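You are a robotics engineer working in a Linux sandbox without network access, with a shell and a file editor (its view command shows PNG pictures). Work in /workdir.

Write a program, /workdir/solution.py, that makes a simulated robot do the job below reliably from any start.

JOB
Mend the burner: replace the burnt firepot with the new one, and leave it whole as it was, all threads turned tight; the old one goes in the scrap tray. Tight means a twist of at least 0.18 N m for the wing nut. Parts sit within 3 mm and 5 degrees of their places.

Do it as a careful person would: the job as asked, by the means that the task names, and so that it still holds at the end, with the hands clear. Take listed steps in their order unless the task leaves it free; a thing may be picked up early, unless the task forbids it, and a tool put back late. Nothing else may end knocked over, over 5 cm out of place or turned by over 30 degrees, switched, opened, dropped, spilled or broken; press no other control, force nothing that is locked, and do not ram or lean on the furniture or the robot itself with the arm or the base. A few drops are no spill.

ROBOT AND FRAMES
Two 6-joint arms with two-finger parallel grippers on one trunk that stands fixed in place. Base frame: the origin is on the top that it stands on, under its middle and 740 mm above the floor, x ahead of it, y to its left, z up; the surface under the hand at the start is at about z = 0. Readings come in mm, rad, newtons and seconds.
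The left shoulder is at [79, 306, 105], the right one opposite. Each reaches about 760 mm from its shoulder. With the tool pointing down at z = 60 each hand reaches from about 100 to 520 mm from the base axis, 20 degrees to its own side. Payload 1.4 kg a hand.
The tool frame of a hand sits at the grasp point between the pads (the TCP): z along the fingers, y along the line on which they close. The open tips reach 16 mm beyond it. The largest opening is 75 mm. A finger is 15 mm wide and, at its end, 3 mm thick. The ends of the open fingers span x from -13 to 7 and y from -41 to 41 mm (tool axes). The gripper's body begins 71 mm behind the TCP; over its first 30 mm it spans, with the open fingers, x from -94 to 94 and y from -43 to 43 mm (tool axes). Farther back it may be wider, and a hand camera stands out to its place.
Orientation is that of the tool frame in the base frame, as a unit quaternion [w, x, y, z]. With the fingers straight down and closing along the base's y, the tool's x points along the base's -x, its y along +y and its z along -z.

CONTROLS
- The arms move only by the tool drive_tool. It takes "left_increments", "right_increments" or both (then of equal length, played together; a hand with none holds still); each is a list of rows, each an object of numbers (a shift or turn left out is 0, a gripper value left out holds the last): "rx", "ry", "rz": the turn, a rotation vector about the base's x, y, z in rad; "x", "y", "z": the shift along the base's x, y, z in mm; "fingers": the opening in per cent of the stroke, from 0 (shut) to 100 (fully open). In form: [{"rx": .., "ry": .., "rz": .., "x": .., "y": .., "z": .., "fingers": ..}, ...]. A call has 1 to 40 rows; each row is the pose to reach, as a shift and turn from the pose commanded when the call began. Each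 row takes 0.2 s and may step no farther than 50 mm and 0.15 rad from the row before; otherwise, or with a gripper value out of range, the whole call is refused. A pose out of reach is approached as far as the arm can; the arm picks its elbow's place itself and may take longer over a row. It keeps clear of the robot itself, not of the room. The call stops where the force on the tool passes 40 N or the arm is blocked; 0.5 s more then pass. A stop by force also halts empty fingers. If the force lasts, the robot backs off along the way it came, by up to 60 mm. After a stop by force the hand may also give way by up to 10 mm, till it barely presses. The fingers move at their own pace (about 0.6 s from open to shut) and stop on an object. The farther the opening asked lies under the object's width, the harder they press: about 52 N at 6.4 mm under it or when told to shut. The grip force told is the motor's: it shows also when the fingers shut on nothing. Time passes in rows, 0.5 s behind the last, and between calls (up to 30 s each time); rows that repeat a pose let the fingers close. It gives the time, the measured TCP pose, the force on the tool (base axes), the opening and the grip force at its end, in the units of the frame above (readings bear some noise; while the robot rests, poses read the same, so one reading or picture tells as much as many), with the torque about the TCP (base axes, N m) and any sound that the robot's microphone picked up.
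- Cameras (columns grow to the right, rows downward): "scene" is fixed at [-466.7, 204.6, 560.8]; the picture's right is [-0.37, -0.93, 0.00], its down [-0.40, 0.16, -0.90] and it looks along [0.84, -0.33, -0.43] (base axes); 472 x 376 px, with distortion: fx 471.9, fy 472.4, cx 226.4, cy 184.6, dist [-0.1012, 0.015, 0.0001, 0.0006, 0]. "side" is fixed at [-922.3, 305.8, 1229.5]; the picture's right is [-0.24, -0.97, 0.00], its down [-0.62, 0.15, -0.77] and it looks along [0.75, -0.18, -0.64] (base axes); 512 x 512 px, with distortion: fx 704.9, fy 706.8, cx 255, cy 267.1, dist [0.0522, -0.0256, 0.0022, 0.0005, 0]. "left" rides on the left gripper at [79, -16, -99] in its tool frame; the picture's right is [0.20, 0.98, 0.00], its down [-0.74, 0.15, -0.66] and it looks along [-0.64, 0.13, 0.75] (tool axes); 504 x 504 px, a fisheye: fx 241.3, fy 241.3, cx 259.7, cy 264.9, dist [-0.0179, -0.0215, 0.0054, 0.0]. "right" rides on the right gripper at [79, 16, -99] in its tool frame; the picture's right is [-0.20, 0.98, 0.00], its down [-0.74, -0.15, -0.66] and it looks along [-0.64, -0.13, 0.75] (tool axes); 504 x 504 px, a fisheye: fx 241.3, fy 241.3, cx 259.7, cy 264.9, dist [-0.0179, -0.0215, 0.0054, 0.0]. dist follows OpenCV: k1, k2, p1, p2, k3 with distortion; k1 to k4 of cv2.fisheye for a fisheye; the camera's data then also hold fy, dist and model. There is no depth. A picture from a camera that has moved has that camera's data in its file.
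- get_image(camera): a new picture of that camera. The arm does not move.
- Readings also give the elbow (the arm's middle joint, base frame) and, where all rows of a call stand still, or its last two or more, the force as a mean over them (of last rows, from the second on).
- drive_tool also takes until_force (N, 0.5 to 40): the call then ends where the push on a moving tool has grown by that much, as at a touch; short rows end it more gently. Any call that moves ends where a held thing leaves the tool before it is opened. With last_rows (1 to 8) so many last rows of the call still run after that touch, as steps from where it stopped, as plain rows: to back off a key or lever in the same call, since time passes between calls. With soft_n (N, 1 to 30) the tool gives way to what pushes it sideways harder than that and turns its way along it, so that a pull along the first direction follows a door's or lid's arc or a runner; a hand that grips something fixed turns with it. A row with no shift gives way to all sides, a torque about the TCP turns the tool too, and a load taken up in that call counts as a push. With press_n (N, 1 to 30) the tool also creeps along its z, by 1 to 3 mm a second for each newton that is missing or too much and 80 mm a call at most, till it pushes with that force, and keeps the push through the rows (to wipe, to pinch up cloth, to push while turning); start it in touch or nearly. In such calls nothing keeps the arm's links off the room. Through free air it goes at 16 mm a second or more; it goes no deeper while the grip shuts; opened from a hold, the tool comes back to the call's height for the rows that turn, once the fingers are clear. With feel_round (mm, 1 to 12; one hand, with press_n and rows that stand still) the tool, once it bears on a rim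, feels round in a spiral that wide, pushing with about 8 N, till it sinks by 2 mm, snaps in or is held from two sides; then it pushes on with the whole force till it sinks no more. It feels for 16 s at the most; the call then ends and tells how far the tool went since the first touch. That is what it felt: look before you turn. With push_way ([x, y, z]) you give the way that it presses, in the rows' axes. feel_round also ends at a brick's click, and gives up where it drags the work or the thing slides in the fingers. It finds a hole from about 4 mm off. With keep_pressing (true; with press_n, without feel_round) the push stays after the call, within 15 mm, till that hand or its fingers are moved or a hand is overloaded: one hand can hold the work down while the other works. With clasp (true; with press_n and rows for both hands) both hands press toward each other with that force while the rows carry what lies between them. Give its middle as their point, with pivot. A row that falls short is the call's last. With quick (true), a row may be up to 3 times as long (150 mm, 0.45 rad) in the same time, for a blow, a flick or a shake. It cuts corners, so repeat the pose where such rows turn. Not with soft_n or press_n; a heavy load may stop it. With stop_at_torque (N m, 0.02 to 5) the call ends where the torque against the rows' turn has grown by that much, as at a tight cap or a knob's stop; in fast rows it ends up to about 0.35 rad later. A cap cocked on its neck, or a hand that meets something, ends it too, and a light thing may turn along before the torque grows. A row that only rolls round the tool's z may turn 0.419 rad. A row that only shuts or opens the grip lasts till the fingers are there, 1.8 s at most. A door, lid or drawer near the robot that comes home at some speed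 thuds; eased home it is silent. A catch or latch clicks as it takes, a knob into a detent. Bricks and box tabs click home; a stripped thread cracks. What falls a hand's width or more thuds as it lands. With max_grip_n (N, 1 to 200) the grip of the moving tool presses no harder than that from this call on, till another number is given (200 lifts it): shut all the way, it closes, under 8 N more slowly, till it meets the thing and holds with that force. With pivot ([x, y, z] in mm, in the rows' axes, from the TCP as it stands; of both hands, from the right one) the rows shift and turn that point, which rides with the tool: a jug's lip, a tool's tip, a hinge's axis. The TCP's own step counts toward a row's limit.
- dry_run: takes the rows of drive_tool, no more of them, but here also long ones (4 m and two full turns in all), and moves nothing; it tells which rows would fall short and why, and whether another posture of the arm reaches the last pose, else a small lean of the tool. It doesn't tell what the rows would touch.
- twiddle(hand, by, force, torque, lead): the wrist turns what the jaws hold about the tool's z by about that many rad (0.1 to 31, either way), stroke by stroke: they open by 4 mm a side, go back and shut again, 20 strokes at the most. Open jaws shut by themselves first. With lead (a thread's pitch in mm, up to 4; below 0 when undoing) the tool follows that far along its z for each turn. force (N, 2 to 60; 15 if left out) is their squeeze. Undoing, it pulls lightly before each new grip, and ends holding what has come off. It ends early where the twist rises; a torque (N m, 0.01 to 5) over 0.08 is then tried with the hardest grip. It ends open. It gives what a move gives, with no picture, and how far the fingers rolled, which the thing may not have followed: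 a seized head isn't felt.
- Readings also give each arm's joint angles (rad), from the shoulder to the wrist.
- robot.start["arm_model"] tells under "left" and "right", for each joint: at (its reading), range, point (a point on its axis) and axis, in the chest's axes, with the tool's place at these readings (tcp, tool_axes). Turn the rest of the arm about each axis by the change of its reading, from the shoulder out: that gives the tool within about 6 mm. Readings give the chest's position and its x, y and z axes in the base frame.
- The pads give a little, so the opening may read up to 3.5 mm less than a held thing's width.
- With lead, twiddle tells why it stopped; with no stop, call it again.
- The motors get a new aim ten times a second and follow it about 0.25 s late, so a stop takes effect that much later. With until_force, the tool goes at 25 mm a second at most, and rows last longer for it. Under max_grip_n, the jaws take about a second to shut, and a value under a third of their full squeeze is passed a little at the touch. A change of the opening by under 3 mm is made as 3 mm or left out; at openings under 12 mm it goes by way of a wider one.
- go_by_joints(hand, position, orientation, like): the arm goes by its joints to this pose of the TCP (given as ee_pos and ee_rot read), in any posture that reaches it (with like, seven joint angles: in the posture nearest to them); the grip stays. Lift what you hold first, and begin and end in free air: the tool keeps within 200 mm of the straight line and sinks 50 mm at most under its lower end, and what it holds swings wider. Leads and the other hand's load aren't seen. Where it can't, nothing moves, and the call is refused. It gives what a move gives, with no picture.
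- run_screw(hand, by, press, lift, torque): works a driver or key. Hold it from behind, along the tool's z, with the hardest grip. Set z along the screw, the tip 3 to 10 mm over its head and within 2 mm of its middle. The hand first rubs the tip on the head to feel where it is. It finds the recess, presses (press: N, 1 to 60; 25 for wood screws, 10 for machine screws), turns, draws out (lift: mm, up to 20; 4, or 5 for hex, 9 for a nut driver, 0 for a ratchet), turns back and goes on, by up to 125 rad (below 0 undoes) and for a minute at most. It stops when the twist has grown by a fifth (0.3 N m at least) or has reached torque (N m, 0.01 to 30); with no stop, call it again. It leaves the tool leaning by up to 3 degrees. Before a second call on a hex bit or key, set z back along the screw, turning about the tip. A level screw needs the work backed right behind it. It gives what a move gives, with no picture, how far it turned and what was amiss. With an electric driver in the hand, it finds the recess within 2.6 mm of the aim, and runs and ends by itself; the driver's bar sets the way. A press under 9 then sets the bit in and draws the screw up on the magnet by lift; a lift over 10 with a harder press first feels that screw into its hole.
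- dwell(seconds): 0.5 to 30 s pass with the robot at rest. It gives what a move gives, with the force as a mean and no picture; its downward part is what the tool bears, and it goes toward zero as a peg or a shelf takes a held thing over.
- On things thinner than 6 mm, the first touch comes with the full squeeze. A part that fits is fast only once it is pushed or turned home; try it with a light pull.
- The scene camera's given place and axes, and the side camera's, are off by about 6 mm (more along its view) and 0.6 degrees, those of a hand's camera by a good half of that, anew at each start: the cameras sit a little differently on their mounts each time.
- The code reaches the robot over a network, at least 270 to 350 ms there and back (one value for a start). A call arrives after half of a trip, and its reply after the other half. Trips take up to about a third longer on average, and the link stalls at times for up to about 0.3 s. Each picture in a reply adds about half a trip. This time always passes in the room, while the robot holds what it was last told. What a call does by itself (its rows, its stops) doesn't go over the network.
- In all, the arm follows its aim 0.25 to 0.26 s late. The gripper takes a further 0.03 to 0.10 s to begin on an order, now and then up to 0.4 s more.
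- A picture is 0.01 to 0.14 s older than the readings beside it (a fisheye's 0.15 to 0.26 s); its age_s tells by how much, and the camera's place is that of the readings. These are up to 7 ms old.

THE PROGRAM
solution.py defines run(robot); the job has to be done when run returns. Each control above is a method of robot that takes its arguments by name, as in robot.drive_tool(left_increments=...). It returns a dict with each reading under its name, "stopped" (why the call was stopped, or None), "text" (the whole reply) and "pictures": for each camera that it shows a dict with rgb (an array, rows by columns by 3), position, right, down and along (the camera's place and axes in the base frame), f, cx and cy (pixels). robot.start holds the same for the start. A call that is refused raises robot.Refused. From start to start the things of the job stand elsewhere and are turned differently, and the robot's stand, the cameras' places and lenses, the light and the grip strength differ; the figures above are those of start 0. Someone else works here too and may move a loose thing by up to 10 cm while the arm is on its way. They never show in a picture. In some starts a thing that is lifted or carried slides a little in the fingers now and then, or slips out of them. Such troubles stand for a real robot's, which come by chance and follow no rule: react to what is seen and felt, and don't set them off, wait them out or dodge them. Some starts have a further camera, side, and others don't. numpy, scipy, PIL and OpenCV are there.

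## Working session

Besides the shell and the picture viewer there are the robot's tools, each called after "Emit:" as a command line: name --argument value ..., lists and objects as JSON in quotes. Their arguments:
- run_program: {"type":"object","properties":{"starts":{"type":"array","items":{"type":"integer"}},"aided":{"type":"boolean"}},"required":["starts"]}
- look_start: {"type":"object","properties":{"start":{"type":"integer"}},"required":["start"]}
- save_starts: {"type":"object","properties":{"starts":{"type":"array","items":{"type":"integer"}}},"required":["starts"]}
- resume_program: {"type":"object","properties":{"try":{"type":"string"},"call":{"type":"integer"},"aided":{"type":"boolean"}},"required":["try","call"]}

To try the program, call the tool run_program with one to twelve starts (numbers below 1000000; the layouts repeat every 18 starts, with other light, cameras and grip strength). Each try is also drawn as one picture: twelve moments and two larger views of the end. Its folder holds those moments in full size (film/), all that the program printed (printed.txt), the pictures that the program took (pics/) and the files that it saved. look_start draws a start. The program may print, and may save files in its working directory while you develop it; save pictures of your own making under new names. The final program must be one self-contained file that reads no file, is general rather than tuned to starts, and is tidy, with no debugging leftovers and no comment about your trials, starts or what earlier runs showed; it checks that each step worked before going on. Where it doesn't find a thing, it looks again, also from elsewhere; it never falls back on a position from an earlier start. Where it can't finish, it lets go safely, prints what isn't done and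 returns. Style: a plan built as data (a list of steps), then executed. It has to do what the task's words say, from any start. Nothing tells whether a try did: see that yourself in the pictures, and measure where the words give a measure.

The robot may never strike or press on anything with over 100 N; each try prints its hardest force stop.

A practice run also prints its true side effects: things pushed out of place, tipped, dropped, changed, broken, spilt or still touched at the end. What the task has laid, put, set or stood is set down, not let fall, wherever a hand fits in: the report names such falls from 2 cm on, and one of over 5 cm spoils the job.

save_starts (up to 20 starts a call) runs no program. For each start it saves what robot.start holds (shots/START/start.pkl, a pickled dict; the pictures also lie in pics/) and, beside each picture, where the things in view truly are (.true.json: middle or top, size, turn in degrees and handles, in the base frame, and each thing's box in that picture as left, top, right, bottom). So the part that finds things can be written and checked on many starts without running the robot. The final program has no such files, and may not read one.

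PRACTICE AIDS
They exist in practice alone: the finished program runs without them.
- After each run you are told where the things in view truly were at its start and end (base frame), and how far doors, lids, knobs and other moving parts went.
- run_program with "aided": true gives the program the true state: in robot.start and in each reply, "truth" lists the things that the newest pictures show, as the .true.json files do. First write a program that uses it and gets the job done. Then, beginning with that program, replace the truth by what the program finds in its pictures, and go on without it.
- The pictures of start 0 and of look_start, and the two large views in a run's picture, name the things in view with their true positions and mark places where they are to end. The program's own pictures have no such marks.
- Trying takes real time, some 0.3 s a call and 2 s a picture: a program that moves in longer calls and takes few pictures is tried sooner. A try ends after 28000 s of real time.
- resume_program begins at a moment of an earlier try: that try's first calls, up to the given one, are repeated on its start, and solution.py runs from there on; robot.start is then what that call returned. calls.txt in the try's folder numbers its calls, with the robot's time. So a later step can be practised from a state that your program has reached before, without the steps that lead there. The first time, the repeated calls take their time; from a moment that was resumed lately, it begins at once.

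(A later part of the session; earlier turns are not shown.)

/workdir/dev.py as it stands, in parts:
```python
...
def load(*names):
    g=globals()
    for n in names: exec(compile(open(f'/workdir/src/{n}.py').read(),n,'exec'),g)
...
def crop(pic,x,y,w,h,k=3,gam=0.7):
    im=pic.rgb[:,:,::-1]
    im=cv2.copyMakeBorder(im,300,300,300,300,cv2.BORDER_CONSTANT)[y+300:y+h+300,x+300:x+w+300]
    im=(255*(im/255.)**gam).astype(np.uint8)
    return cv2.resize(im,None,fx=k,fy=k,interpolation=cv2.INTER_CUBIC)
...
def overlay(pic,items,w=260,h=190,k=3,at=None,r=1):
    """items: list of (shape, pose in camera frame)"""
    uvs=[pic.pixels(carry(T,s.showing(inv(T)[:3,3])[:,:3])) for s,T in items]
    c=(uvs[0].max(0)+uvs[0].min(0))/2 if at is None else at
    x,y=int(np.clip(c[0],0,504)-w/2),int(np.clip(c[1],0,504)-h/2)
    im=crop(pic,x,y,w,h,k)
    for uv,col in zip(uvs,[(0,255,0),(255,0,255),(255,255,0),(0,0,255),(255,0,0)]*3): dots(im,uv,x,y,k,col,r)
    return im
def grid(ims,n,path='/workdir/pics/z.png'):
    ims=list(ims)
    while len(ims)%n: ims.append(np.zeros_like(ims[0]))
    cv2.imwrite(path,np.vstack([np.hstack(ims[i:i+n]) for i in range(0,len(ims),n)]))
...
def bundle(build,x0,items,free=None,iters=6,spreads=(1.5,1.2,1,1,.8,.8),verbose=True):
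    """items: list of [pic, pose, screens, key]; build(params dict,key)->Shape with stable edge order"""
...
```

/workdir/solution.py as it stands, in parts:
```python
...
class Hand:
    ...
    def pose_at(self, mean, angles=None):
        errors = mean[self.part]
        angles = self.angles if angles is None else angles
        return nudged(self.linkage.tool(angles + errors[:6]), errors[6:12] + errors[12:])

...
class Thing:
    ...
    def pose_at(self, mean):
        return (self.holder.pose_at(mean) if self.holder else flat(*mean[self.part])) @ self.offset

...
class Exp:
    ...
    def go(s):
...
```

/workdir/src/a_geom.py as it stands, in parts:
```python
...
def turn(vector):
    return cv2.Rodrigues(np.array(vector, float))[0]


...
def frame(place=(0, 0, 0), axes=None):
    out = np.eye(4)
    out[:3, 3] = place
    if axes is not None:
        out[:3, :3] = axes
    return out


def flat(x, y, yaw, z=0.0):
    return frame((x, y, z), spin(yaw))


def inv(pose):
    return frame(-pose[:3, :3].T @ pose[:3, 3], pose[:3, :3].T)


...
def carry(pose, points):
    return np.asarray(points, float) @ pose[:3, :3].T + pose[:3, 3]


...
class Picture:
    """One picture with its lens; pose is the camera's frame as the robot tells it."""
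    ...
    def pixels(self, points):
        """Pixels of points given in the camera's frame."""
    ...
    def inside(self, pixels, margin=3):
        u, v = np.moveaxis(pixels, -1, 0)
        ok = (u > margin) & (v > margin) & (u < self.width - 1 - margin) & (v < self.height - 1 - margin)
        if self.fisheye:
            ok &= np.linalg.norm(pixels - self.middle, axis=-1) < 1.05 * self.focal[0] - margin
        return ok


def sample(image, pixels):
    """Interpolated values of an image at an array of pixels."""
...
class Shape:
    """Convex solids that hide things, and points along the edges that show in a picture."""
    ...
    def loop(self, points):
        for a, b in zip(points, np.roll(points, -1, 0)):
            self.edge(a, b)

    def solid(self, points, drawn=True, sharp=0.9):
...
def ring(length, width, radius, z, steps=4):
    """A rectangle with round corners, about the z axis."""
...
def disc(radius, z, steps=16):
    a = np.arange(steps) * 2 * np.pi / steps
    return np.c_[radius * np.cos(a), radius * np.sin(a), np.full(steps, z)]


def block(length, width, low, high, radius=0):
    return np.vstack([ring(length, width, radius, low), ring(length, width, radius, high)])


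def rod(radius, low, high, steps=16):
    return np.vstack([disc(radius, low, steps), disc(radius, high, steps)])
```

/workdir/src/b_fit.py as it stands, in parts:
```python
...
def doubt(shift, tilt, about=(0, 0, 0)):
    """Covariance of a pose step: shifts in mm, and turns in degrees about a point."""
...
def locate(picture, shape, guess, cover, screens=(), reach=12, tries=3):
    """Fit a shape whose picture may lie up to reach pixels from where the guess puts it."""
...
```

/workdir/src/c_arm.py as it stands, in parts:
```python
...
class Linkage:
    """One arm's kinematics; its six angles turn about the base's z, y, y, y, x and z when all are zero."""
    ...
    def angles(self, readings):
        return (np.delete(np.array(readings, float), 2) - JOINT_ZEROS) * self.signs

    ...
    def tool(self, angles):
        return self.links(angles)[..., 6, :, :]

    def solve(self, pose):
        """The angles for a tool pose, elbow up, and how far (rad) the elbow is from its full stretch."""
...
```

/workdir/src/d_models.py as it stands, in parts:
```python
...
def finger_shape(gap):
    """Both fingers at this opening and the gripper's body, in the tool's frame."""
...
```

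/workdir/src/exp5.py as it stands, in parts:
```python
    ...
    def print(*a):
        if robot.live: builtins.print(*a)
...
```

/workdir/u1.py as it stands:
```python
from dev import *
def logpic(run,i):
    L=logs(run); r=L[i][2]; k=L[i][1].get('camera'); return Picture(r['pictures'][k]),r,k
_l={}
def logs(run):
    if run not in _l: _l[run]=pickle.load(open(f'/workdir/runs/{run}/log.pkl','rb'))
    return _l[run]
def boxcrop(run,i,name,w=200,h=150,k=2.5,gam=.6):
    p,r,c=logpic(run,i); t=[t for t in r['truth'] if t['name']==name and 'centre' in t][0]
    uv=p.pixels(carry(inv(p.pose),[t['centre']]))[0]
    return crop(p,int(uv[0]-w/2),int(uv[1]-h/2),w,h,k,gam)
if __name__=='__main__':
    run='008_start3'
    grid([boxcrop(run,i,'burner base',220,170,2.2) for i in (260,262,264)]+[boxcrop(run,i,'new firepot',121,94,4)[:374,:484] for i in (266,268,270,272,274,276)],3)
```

View /workdir/pics/z.png

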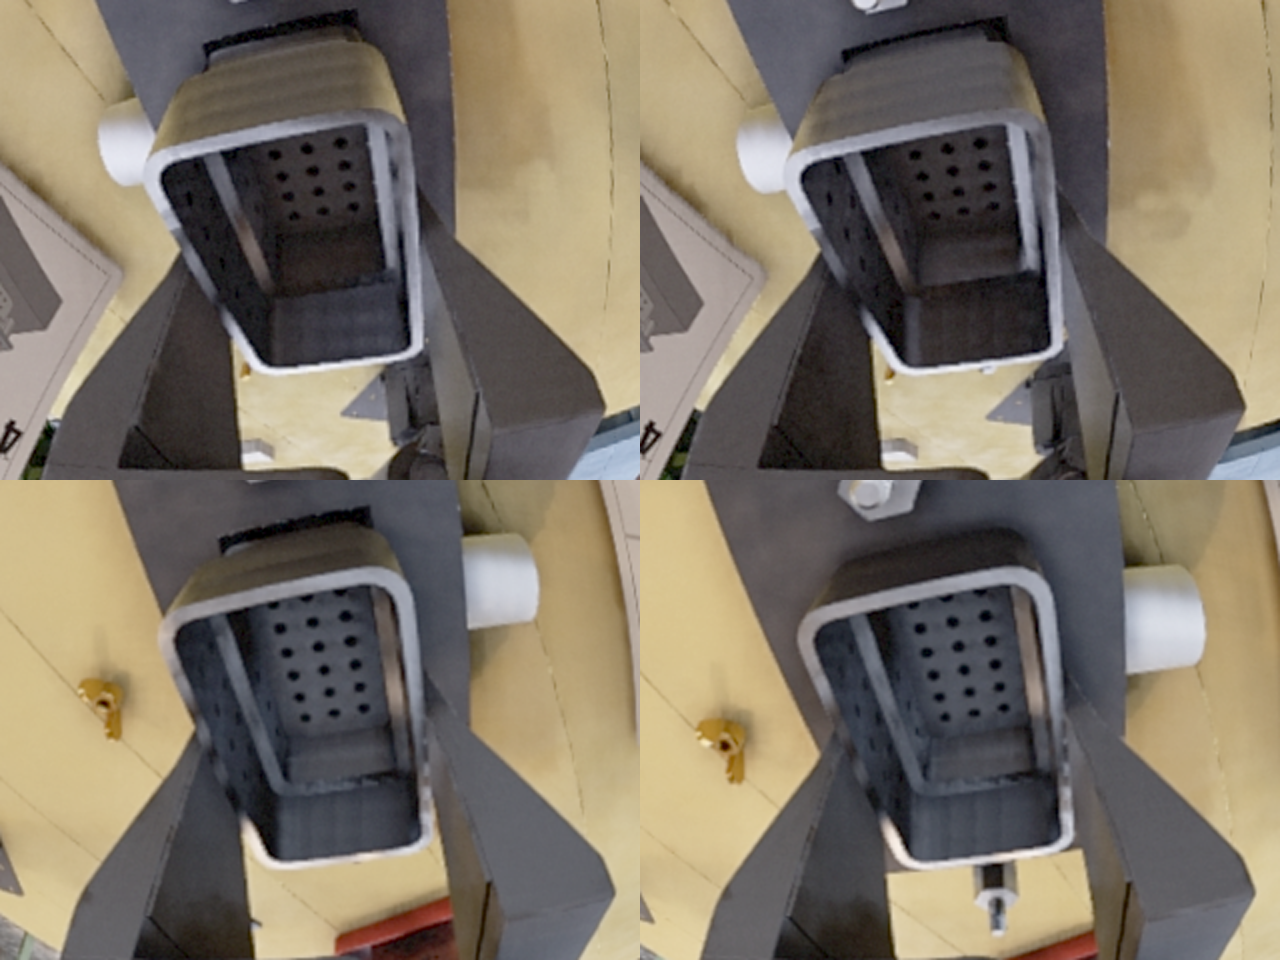

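```bash
cd /workdir && cat > u4.py <<'E'
from u1 import *
best=[]
for run in sorted(os.listdir('runs')):
    if not run.startswith(('008','007')): continue
    L=logs(run)
    for i,(n,k,r) in enumerate(L):
        if n!='get_image': continue
        t=[t for t in r['truth'] if t['name']=='leaflet' and 'centre' in t]
        if not t: continue
        t=t[0]; p=Picture(r['pictures'][k['camera']]); T=flat(t['centre'][0],t['centre'][1],np.radians(t['yaw']))
        c=carry(inv(p.pose)@T,[[-210,-96.5,1],[210,-96.5,1],[210,46,264],[-210,46,264]]); uv=p.pixels(c)
        e=(inv(T)@p.pose)[:3,3]
        if p.inside(uv,-15).all() and e[1]<-100: best.append((cv2.contourArea(uv.astype(np.float32)),run,i,T))
    __import__('u1')._l.clear()
best.sort(key=lambda b:-b[0]); ims=[]
for a,run,i,T in best[:2]:
    p=logpic(run,i)[0]; u,v=np.meshgrid(np.linspace(-210,210,900),np.linspace(1,0,640))
    P=np.stack([u,-96.5+v*142.5,1+v*263],-1); ims.append((255*(sample(p.rgb,p.pixels(carry(inv(p.pose)@T,P)))[:,:,::-1]/255.)**.7).astype(np.uint8)); print(a,run,i)
grid(ims,1)
E
python u4.py
```

```text
63193.41711474443 008_start0 157
59988.35572103341 008_start3 209
```

View /workdir/pics/z.png

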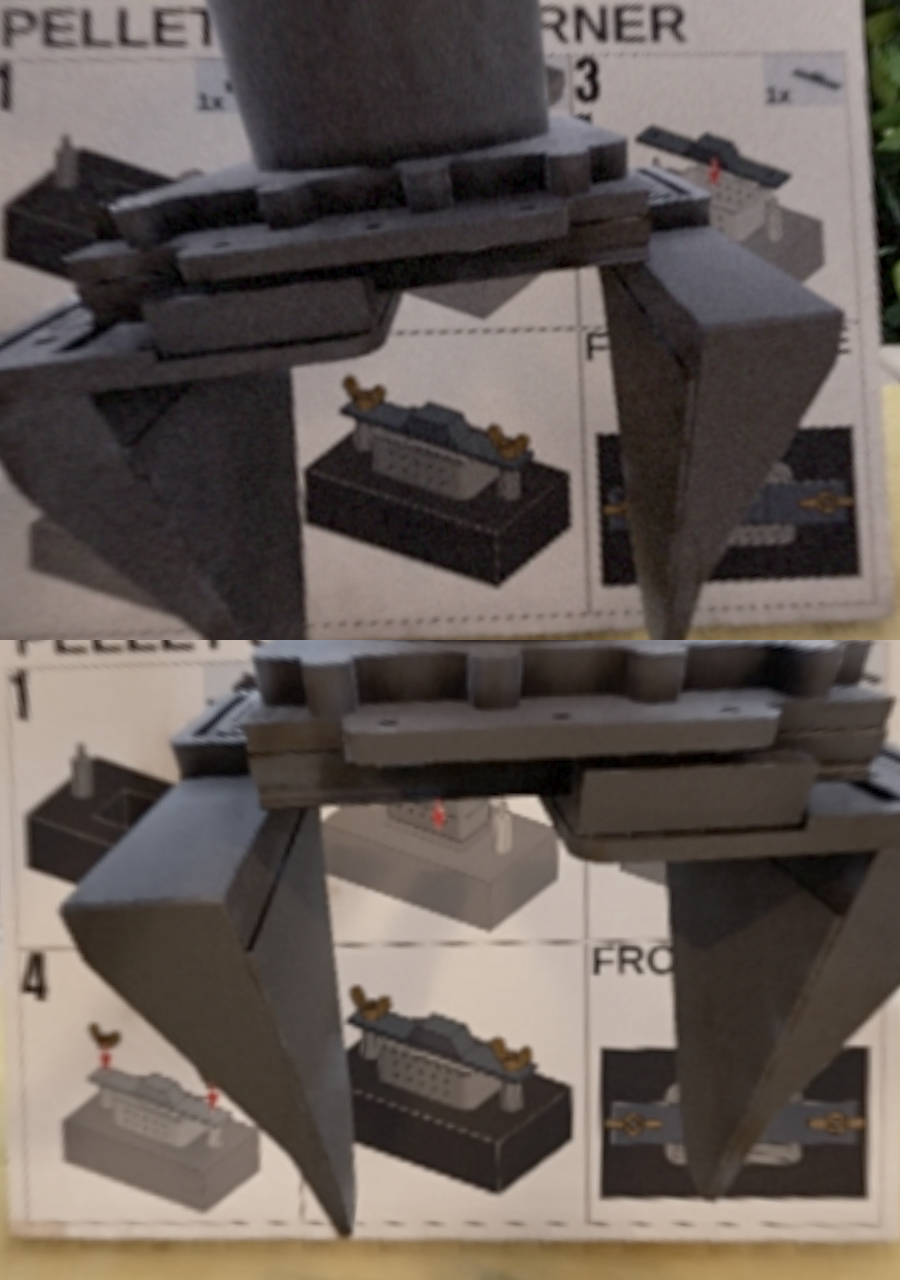

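```bash
cd /workdir && grep -h ' see ' runs/008_start0/notes.txt | awk '{printf "%s:%s ",$1,$4 substr($5,1,1)}'; echo; cat > u5.py <<'E'
from u1 import *
run='008_start3'
ims=[boxcrop(run,i,'baffle bar',200,150,2.2) for i in (196,198,200,315)]+[boxcrop(run,i,'scrap tray',200,150,2.2) for i in (222,252,254,256)]
def nut(run,i,w,h,k):
    p,r,c=logpic(run,i); t=min([t for t in r['truth'] if t['name']=='wing nut'],key=lambda t:t['centre'][2])
    uv=p.pixels(carry(inv(p.pose),[t['centre']]))[0]; return crop(p,int(uv[0]-w/2),int(uv[1]-h/2),w,h,k,.6)
ims+=[nut(run,i,80,60,5.5) for i in (78,80,82,84)]
grid(ims,4)
E
python u5.py
```

```text
6:burnerb 8:burnerb 11:burnerb 13:burnerb 15:burnerb 17:burnerb 20:burnerb 30:burnerb 39:burnerb 47:burnerb 55:burnerb 73:wingn 76:wingn 78:wingn 81:burnerb 83:burnerb 85:burnerb 87:burnerb 90:burnerb 100:burnerb 112:burnerb 122:burnerb 133:burnerb 152:wingn 155:wingn 157:wingn 159:wingn 162:burnerb 164:burnerb 168:burnerb 188:baffleb 191:baffleb 193:baffleb 195:baffleb 197:burnerb 199:burnerb 201:burnerb 204:burnerb 206:burnerb 211:burnerb 219:scrapt 224:scrapt 230:scrapt 245:scrapt 247:scrapt 249:scrapt 252:burnerb 254:burnerb 256:burnerb 259:newf 261:newf 263:newf 265:newf 267:newf 270:newf 276:burnerb 281:burnerb 290:burnerb Traceback (most recent call last):
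  File "/workdir/u5.py", line 3, in <module>
    ims=[boxcrop(run,i,'baffle bar',200,150,2.2) for i in (196,198,200,315)]+[boxcrop(run,i,'scrap tray',200,150,2.2) for i in (222,252,254,256)]
         ~~~~~~~^^^^^^^^^^^^^^^^^^^^^^^^^^^^^^^^
  File "/workdir/u1.py", line 9, in boxcrop
    p,r,c=logpic(run,i); t=[t for t in r['truth'] if t['name']==name and 'centre' in t][0]
          ~~~~~~^^^^^^^
  File "/workdir/u1.py", line 3, in logpic
    L=logs(run); r=L[i][2]; k=L[i][1].get('camera'); return Picture(r['pictures'][k]),r,k
                                                                    ~~~~~~~~~~~~~^^^
KeyError: None
```

View /workdir/pics/z.png

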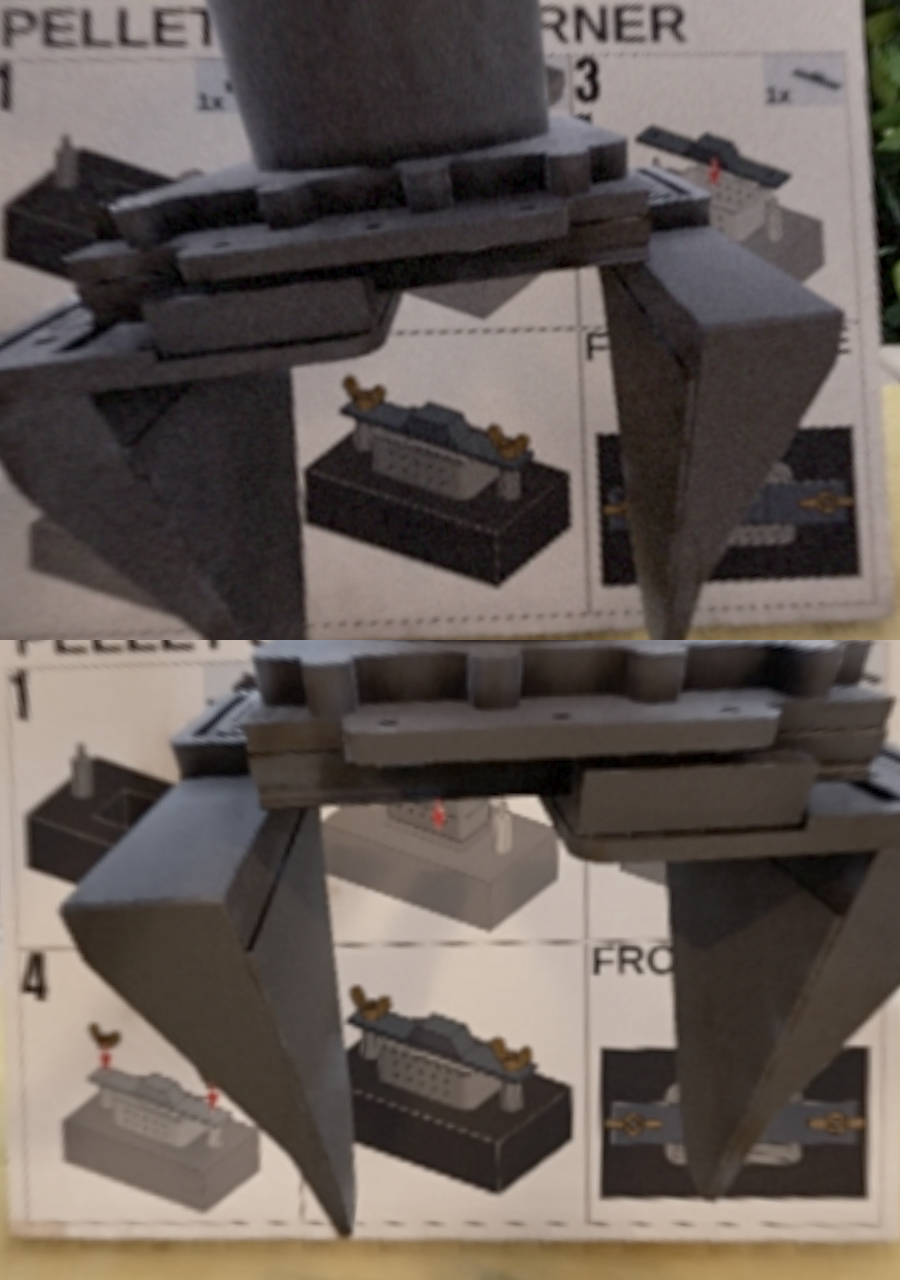

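```bash
cd /workdir && sed -i "s/run='008_start3'/run='008_start0'/; s/(196,198,200,315)/(188,191,193,195)/; s/(222,252,254,256)/(219,245,247,249)/; s/(78,80,82,84)/(73,76,78,155)/" u5.py && python u5.py
```

```text
(no output)
```

View /workdir/pics/z.png

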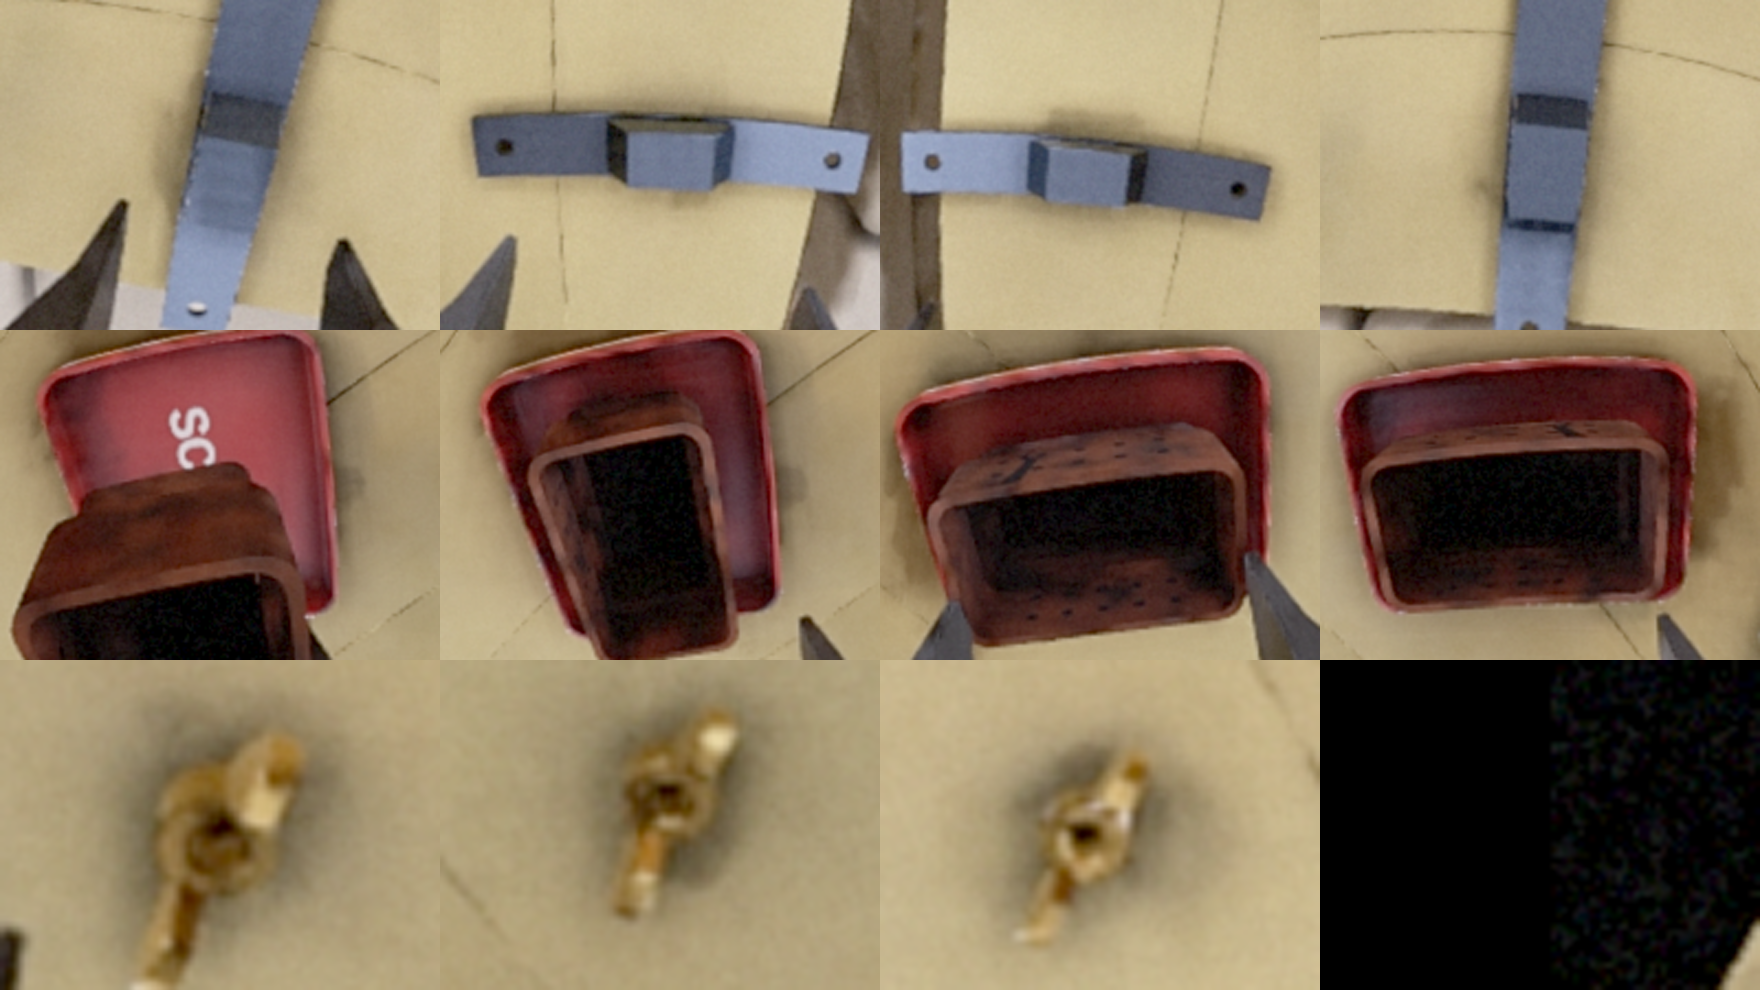

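```bash
cd /workdir && cat > u6.py <<'E'
# replay run 008 logs, dump the fits
import sys,os,pickle,numpy as np
out=[]
for n in (0,3,5,9,12,16):
    run=f'008_start{n}'; G={}; exec(compile(open(f'/workdir/runs/{run}/solution.py').read(),'s','exec'),G)
    os.makedirs('/tmp/fake',exist_ok=True); os.chdir('/tmp/fake')
    R=G['Recorder'](None,(f'/workdir/runs/{run}/log.pkl',10000)); E=G['Exp']; ob=E.observe; look=G['Hand'].look
    def observe(s,p,t):
        ok=ob(s,p,t); cam=p.pose_at(s.belief.mean); inv=G['inv']; i=len(R.log)-1
        out.append(dict(run=run,i=i,side=p.hand.side,name=t.name,mount=p.hand.mount,gap=p.hand.gap,angles=p.hand.angles,mean=s.belief.mean[p.hand.part].copy(),
          poses={k.name+(str(j) if k.name=='wing nut' else ''):(inv(cam)@k.pose,'hand' if k.holder is p.hand else k.holder.name if isinstance(k.holder,G['Thing']) else None) for j,k in enumerate(s.things) if k.known},
          key=[k.name+(str(j) if k.name=='wing nut' else '') for j,k in enumerate(s.things) if k is t][0],data=R.log[-1][2]['pictures'][p.hand.side],truth=R.log[-1][2]['truth']))
        return ok
    E.observe=observe
    try: E(R).go()
    except (SystemExit,G['Trouble'],AssertionError) as e: print(run,e,len(R.log),len(out))
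pickle.dump(out,open('/workdir/fits8.pkl','wb'))
E
time python u6.py
```

```text
008_start0 stuck 298 58
008_start3 not engaged 385 132
008_start5 stuck 194 163
008_start9 stuck 223 207
008_start12 stuck 177 238
008_start16 stuck 183 269
real	2m58.677s
user	3m15.672s
sys	0m6.027s
```

```bash
cd /workdir && cat > u7.py <<'E'
from dev import *
F=pickle.load(open('fits8.pkl','rb'))
for f in F: f['pic']=Picture(f['data'])
def scr(f,skip=()):
    s=[(finger_shape(f['gap']),inv(f['mount']),1.5)]
    for k,(T,h) in f['poses'].items():
        if k!=f['key'] and k not in skip and k[:4] in ('burn','new ','baff','wing'):
            s.append(({'burner base':base_shape,'burnt firepot':pot_shape,'new firepot':pot_shape,'baffle bar':bar_shape}.get(k,nut_shape)(),T,1.5))
    return s
def base(P,key=None):
    s=Shape(2.).solid(block(180,104,0,50))
    s.loop(ring(P['pl'],P['pw'],0,50.2))
    for x in (-68,68):
        s.solid(carry(flat(x,0,P['ha']*np.pi/180),rod(P['hr'],50,82,6)),sharp=.9)
        s.solid(rod(P['sr'],82,P['st'],12)+[x,0,0])
    s.solid(carry(frame((P['tx'],52,P['tz']),turn([-np.pi/2,0,0])),rod(P['tr'],0,P['tl'])))
    return s
if __name__=='__main__':
    fs=[f for f in F if f['name']=='burner base' and f['poses']['burnt firepot'][1]!='burner base' and f['poses']['new firepot'][1]!='burner base']
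    items=[[f['pic'],f['poses']['burner base'][0],scr(f),0] for f in fs]
    P=bundle(base,dict(pl=80,pw=44,hr=7.5,ha=0,sr=3,st=95,tx=0,tz=25,tr=16,tl=30),items,free=['pl','pw','hr','sr','st','tx','tz','tr','tl'],spreads=(3,2,1.5,1,1,.8))
    grid([overlay(it[0],[(base(P),it[1])],230,170,2.6,r=.8) for it in items[:9:1]][:6],3)
E
python u7.py
```

```text
{'pl': (84.55, 0.13), 'pw': (48.4, 0.12), 'hr': (7.79, 0.04), 'sr': (2.44, 0.05), 'st': (94.97, 0.34), 'tx': (-0.01, 0.12), 'tz': (24.48, 0.38), 'tr': (18.09, 0.1), 'tl': (30.03, 0.18)}
```

View /workdir/pics/z.png

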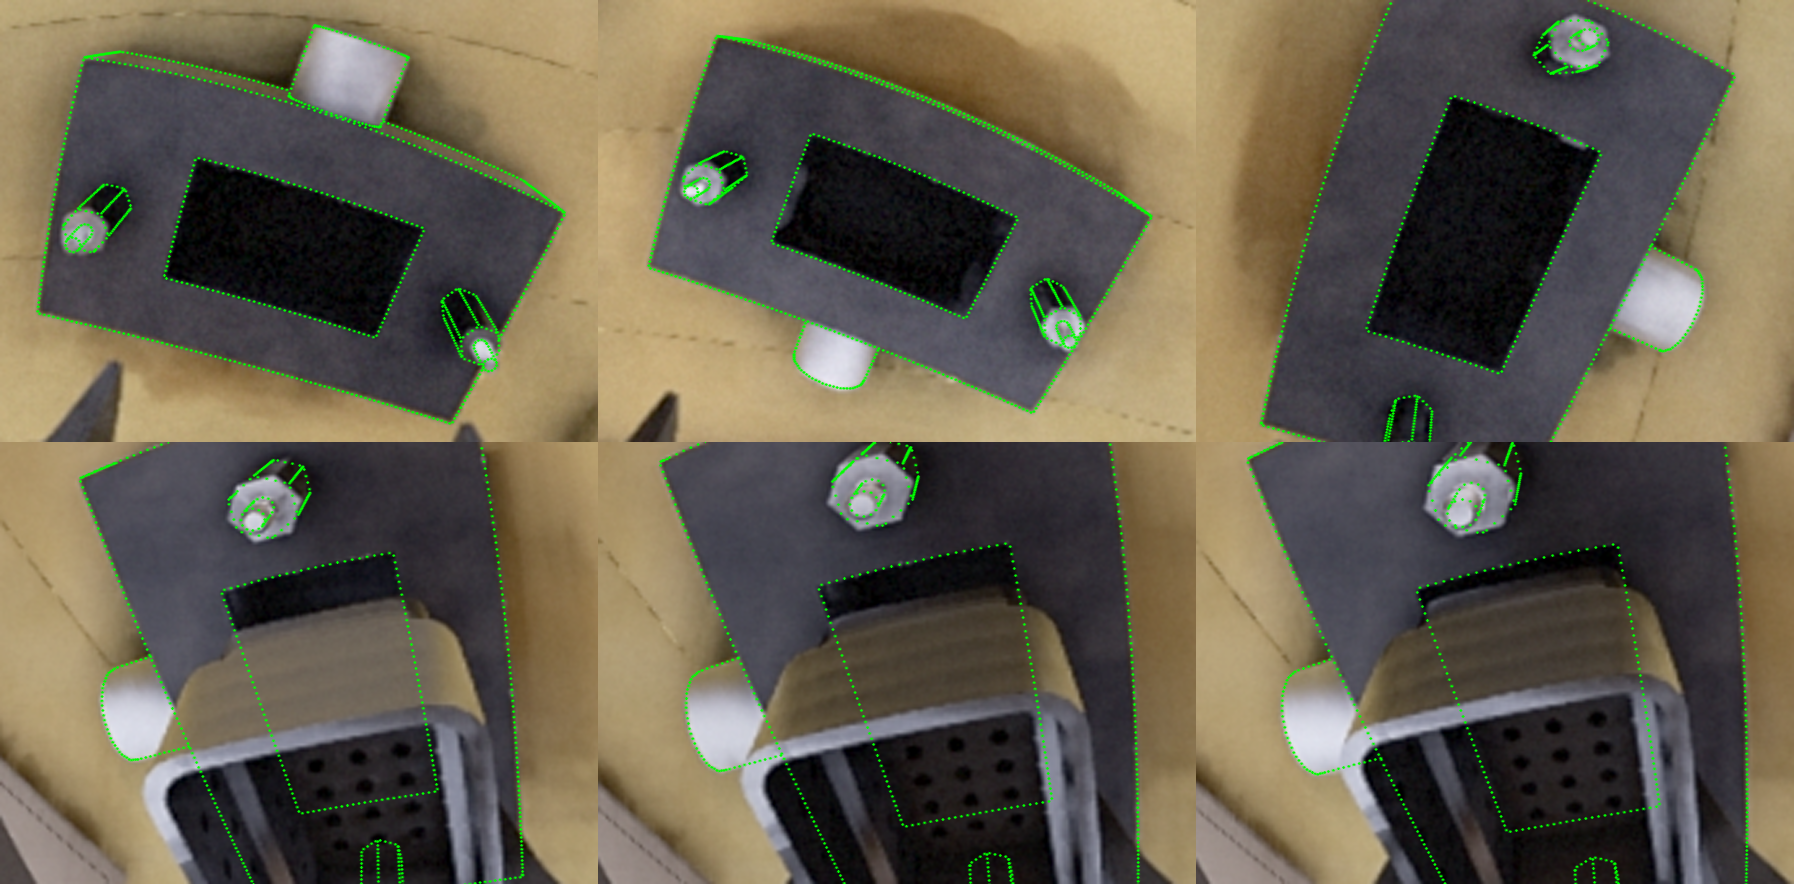

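```bash
cd /workdir && cat > u8.py <<'E'
from u7 import *
def pot(P,key=None):
    s=Shape(2.)
    # walls as separate slabs so that the inside shows
    s.solid(block(90,54,P['zs'],60,P['r']),drawn=True)
    s.loop(ring(P['il'],P['iw'],P['ir'],60.2))
    s.solid(block(P['fl'],P['fw'],0,P['zs'],P['fr']))
    return s
fs=[f for f in F if f['name'] in('new firepot',)]
items=[[f['pic'],f['poses'][f['key']][0],scr(f),0] for f in fs]
# side views, with truth as first guess
import u1
V=pickle.load(open('/tmp/potviews.pkl','rb')); V=sorted([v for v in V if v[2]<50 and v[0]<330 and v[3].startswith('008')],key=lambda v:(v[3],v[4]))
P0=dict(zs=28,r=8,il=84,iw=48,ir=5,fl=80,fw=44,fr=5)
extra=[]
for v in V:
    m=[f for f in F if f['run']==v[3] and f['i']==v[4]]
    if not m: continue
    f=dict(m[0]); f['key']='new firepot'; t=[t for t in f['truth'] if t['name']=='new firepot'][0]
    fit=locate(f['pic'],pot(P0),f['poses']['new firepot'][0],doubt(8,2,(0,0,40)),scr(f),reach=15)
    if fit.share>.6 and fit.count>70: extra.append([f['pic'],fit.pose,scr(f),0])
print(len(items),len(extra))
P=bundle(pot,P0,items+extra,spreads=(2,1.5,1.5,1,1,.8))
grid([overlay(it[0],[(pot(P),it[1])],120,100,3.8,r=.7) for it in extra[::max(1,len(extra)//8)]][:8],4)
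E
python u8.py
```

```text
12 16
{'zs': (27.66, 0.14), 'r': (8.21, 0.13), 'il': (83.84, 0.1), 'iw': (47.66, 0.07), 'ir': (6.21, 0.18), 'fl': (78.6, 0.22), 'fw': (43.67, 0.34), 'fr': (1.77, 0.51)}
```

View /workdir/pics/z.png

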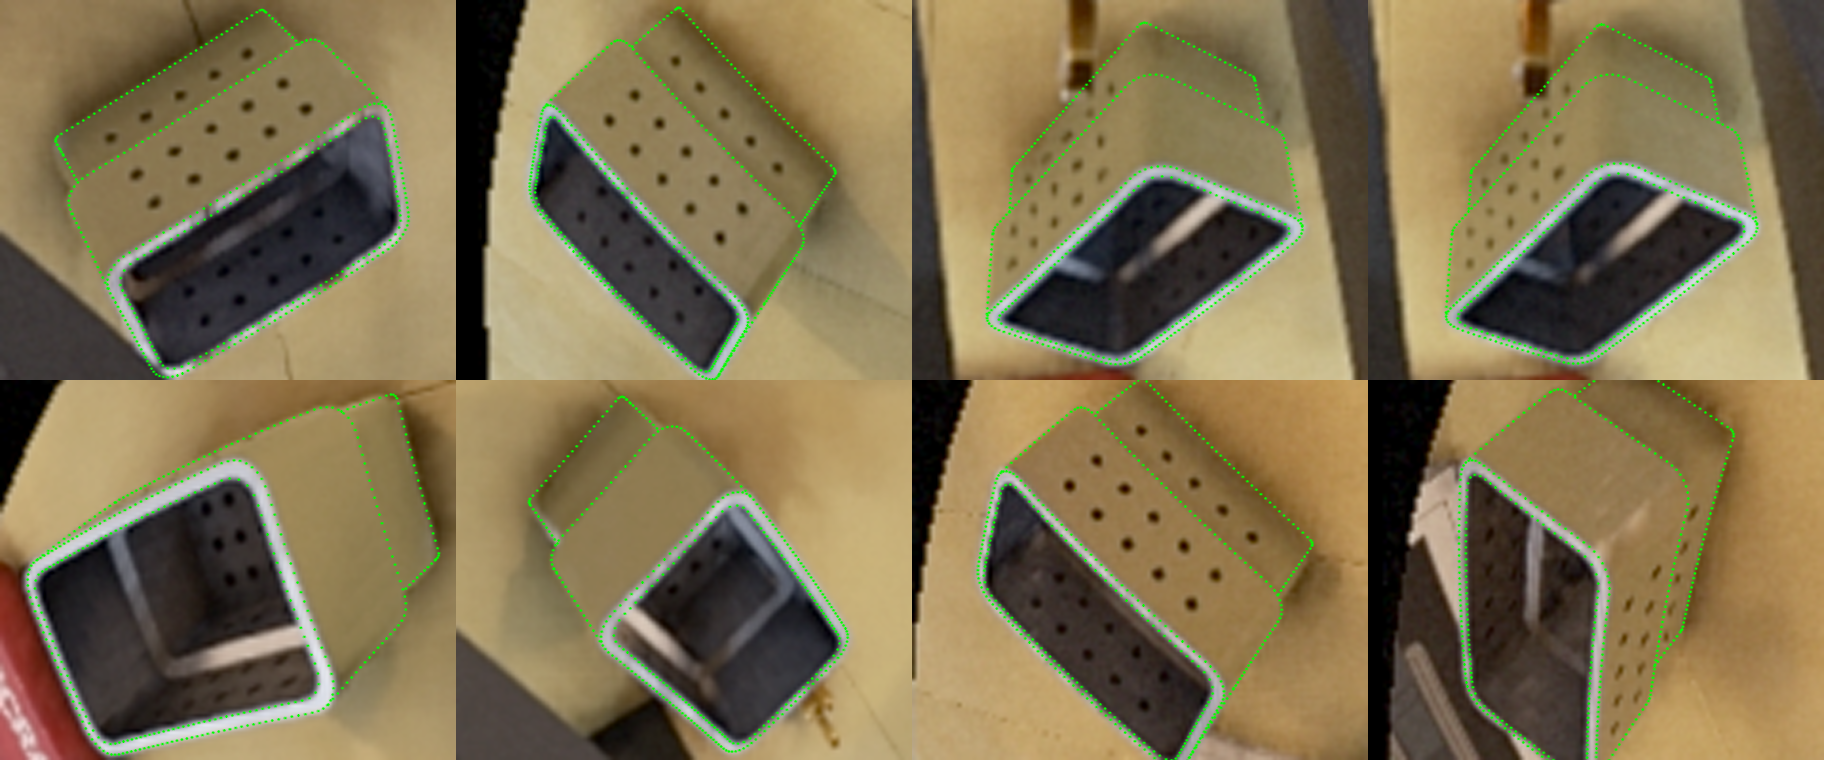

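```bash
cd /workdir && cat > u9.py <<'E'
from u7 import *
def bar(P,key=None):
    s=Shape(2.).solid(block(P['l'],P['w'],0,5))
    s.solid(np.vstack([ring(P['hl0'],P['hw0'],0,5.1),ring(P['hl1'],P['hw1'],0,20)]),sharp=.6)
    for x in(-68,68): s.loop(disc(P['hr'],5.2,12)+[x,0,0])
    return s
def tray(P,key=None):
    s=Shape(3.).solid(block(130,100,0,22,P['r']))
    s.loop(ring(P['il'],P['iw'],P['ir'],22.2))
    return s
ims=[]
for name,fn,P0,skip in (('baffle bar',bar,dict(l=164,w=28,hl0=50,hw0=24,hl1=34,hw1=24,hr=3.5),('baffle bar',)),('scrap tray',tray,dict(r=10,il=124,iw=94,ir=7),())):
    fs=[f for f in F if f['name']==name]
    items=[[f['pic'],locate(f['pic'],fn(P0),f['poses'][f['key']][0],doubt(5,1.5),scr(f)).pose,scr(f),0] for f in fs]
    P=bundle(fn,P0,items,spreads=(2,1.5,1.5,1,1,.8),free=[k for k in P0 if k!='l'])
    ims+=[overlay(it[0],[(fn(P),it[1])],200,150,2.3,r=.7) for it in items[::max(1,len(items)//4)]][:4]
for run,i in (('008_start3',264),('008_start3',260),('008_start3',262),('008_start0',256)):
    f=[f for f in F if f['run']==run and f['i']==i][0]; uv=f['pic'].pixels(carry(f['poses']['burner base'][0],[[0,0,50]]))[0]
    ims.append(crop(f['pic'],int(uv[0]-66),int(uv[1]-50),133,100,3.459,.35)[:345,:460])
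grid(ims,4)
E
python u9.py
```

```text
{'w': (27.8, 0.05), 'hl0': (51.32, 0.13), 'hw0': (24.37, 0.11), 'hl1': (32.23, 0.11), 'hw1': (23.85, 0.09), 'hr': (4.04, 0.06)}
{'r': (10.3, 0.2), 'il': (123.77, 0.1), 'iw': (99.62, 0.09), 'ir': (9.88, 0.23)}
```

View /workdir/pics/z.png

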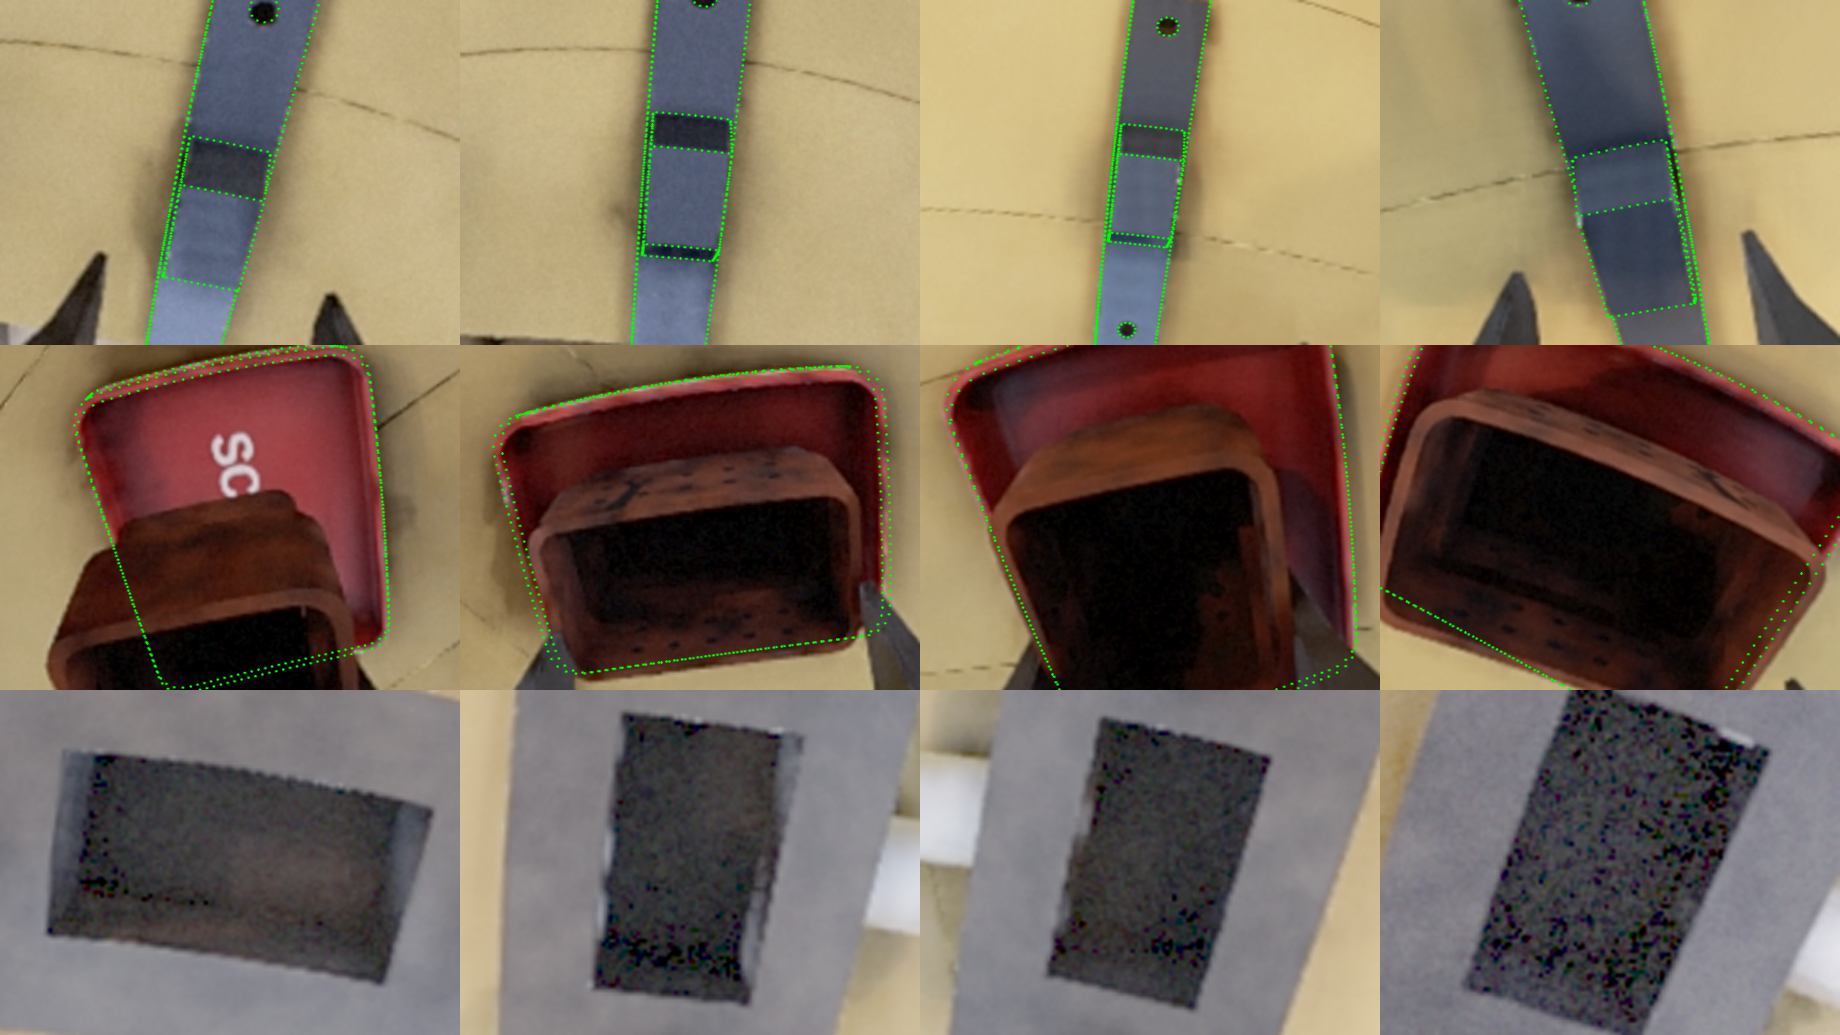

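```bash
cd /workdir && cat > u10.py <<'E'
from dev import *
def track(run):
    L=pickle.load(open(f'runs/{run}/log.pkl','rb')); S=L[0][2]; out={}
    for h in('left','right'):
        K=Linkage(S,h); q=K.angles(S[h+'_joint angles']); cmd=K.tool(q); rows=[]
        for i,(n,k,r) in enumerate(L):
            inc=k.get(h+'_increments')
            if not inc: continue
            Ts=[frame(cmd[:3,3]+[w['x'],w['y'],w['z']],turn([w['rx'],w['ry'],w['rz']])@cmd[:3,:3]) for w in inc]
            q1=K.angles(r[h+'_joint angles'])
            if r['stopped']: break
            rows.append(dict(i=i,prev=cmd,T=Ts,q0=q,q=q1,F=r[h+'_force'],Tq=r[h+'_ft_torque'],gap=r[h+'_finger_gap'],t=r['t'])); cmd=Ts[-1]; q=q1
        out[h]=(K,rows)
    return out
if __name__=='__main__':
    D={n:track(f'008_start{n}') for n in (0,3,5,9,12,16)}
    pickle.dump({n:{h:v[1] for h,v in d.items()} for n,d in D.items()},open('/tmp/track.pkl','wb'))
    K,rows=D[3]['left']
    for w in rows:
        if w['i']>=366: print(w['i'],len(w['T']),'dcmd',(K.solve(w['T'][-1])[0]-K.solve(w['prev'])[0])*1e3,'dq',(w['q']-w['q0'])*1e3,'lead',(K.solve(w['T'][-1])[0]-w['q'])*1e3)
E
python u10.py | sed 's/  */ /g'
```

```text
366 2 dcmd [ -2.6 -31.71 -72.86 100.57 1.12 1.55] dq [ -2. -29. -72. 103. 0. 0.] lead [ 1.6 -14.29 -12.33 8.42 0.24 0.68]
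367 10 dcmd [ -91.28 275.05 -627.43 366.02 2.05 253.17] dq [ -87. 268. -653. 384. 2. 249.] lead [-2.68 -7.24 13.24 -9.55 0.3 4.85]
369 1 dcmd [ 14.43 2.07 93.81 -92.25 -12.12 -18.21] dq [ 4. 0. 95. -94. -2. -1.] lead [ 7.75 -5.17 12.04 -7.8 -9.82 -12.37]
371 1 dcmd [ 7.03 13.07 18.79 -23.35 -5.59 -6.37] dq [ 7. 0. 13. -17. -3. -11.] lead [ 7.78 7.9 17.83 -14.16 -12.41 -7.73]
372 1 dcmd [-4.11 1.31 3.95 -2.34 -0.51 17.3 ] dq [-2. 4. 6. -4. -2. 5.] lead [ 5.67 5.21 15.78 -12.49 -10.92 4.56]
373 1 dcmd [ 3. -21.37 -6.34 -0.83 5.03 -14.62] dq [ 5. -4. 5. -9. -3. -3.] lead [ 3.67 -12.15 4.44 -4.32 -2.88 -7.06]
374 1 dcmd [ -9.74 19.74 -17.93 13.98 9.8 3.35] dq [-2. 2. 0. 2. 1. -2.] lead [ -4.07 5.59 -13.49 7.66 5.92 -1.71]
376 1 dcmd [ -1.26 -22.34 31.59 -16.65 1.4 11.48] dq [-1. 0. 2. -2. 0. 2.] lead [ -4.32 -16.75 16.09 -7. 7.32 7.77]
377 1 dcmd [ 2.34 -4.34 5.84 -2.03 1.42 -3.78] dq [ 0. -3. 8. -1. 0. -2.] lead [ -1.99 -18.09 13.94 -8.03 8.74 5.99]
378 1 dcmd [ 1.12 -0.93 -6.22 3.43 0.84 4.46] dq [ 0. -4. -1. 0. 6. 7.] lead [ -0.87 -15.02 8.71 -4.6 3.58 3.45]
379 1 dcmd [ 0.66 23.25 -3.51 1.68 -15.19 -14.85] dq [ 1. 0. 5. -6. -7. -5.] lead [-1.21 8.23 0.2 3.08 -4.61 -6.4 ]
380 1 dcmd [ -4.51 2.78 15.44 -13.9 12.57 3.2 ] dq [ -5. 4. 7. -21. -2. 0.] lead [-0.71 7.01 8.64 10.18 9.95 -3.19]
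381 1 dcmd [ 8.94 -4.99 7.51 4.35 2.5 1.58] dq [5. 0. 0. 2. 3. 0.] lead [ 3.22 2.02 16.15 12.52 9.46 -1.61]
382 1 dcmd [ -9.03 -2.52 15.19 -23.74 0.01 0.81] dq [ -5. -9. 12. -14. 0. 0.] lead [-0.81 8.51 19.35 2.79 9.47 -0.8 ]
383 24 dcmd [ -249.08 16.37 -40.04 28.59 0.51 -2894.44] dq [ -248. 31. -45. 44. 13. -2887.] lead [ -1.89 -6.12 24.31 -12.62 -3.02 -8.24]
384 2 dcmd [ 5.23 12.64 -66.84 57.72 -11. 1.34] dq [ 2. 2. -37. 43. -9. -5.] lead [ 1.34 4.52 -5.53 2.1 -5.02 -1.9 ]
```

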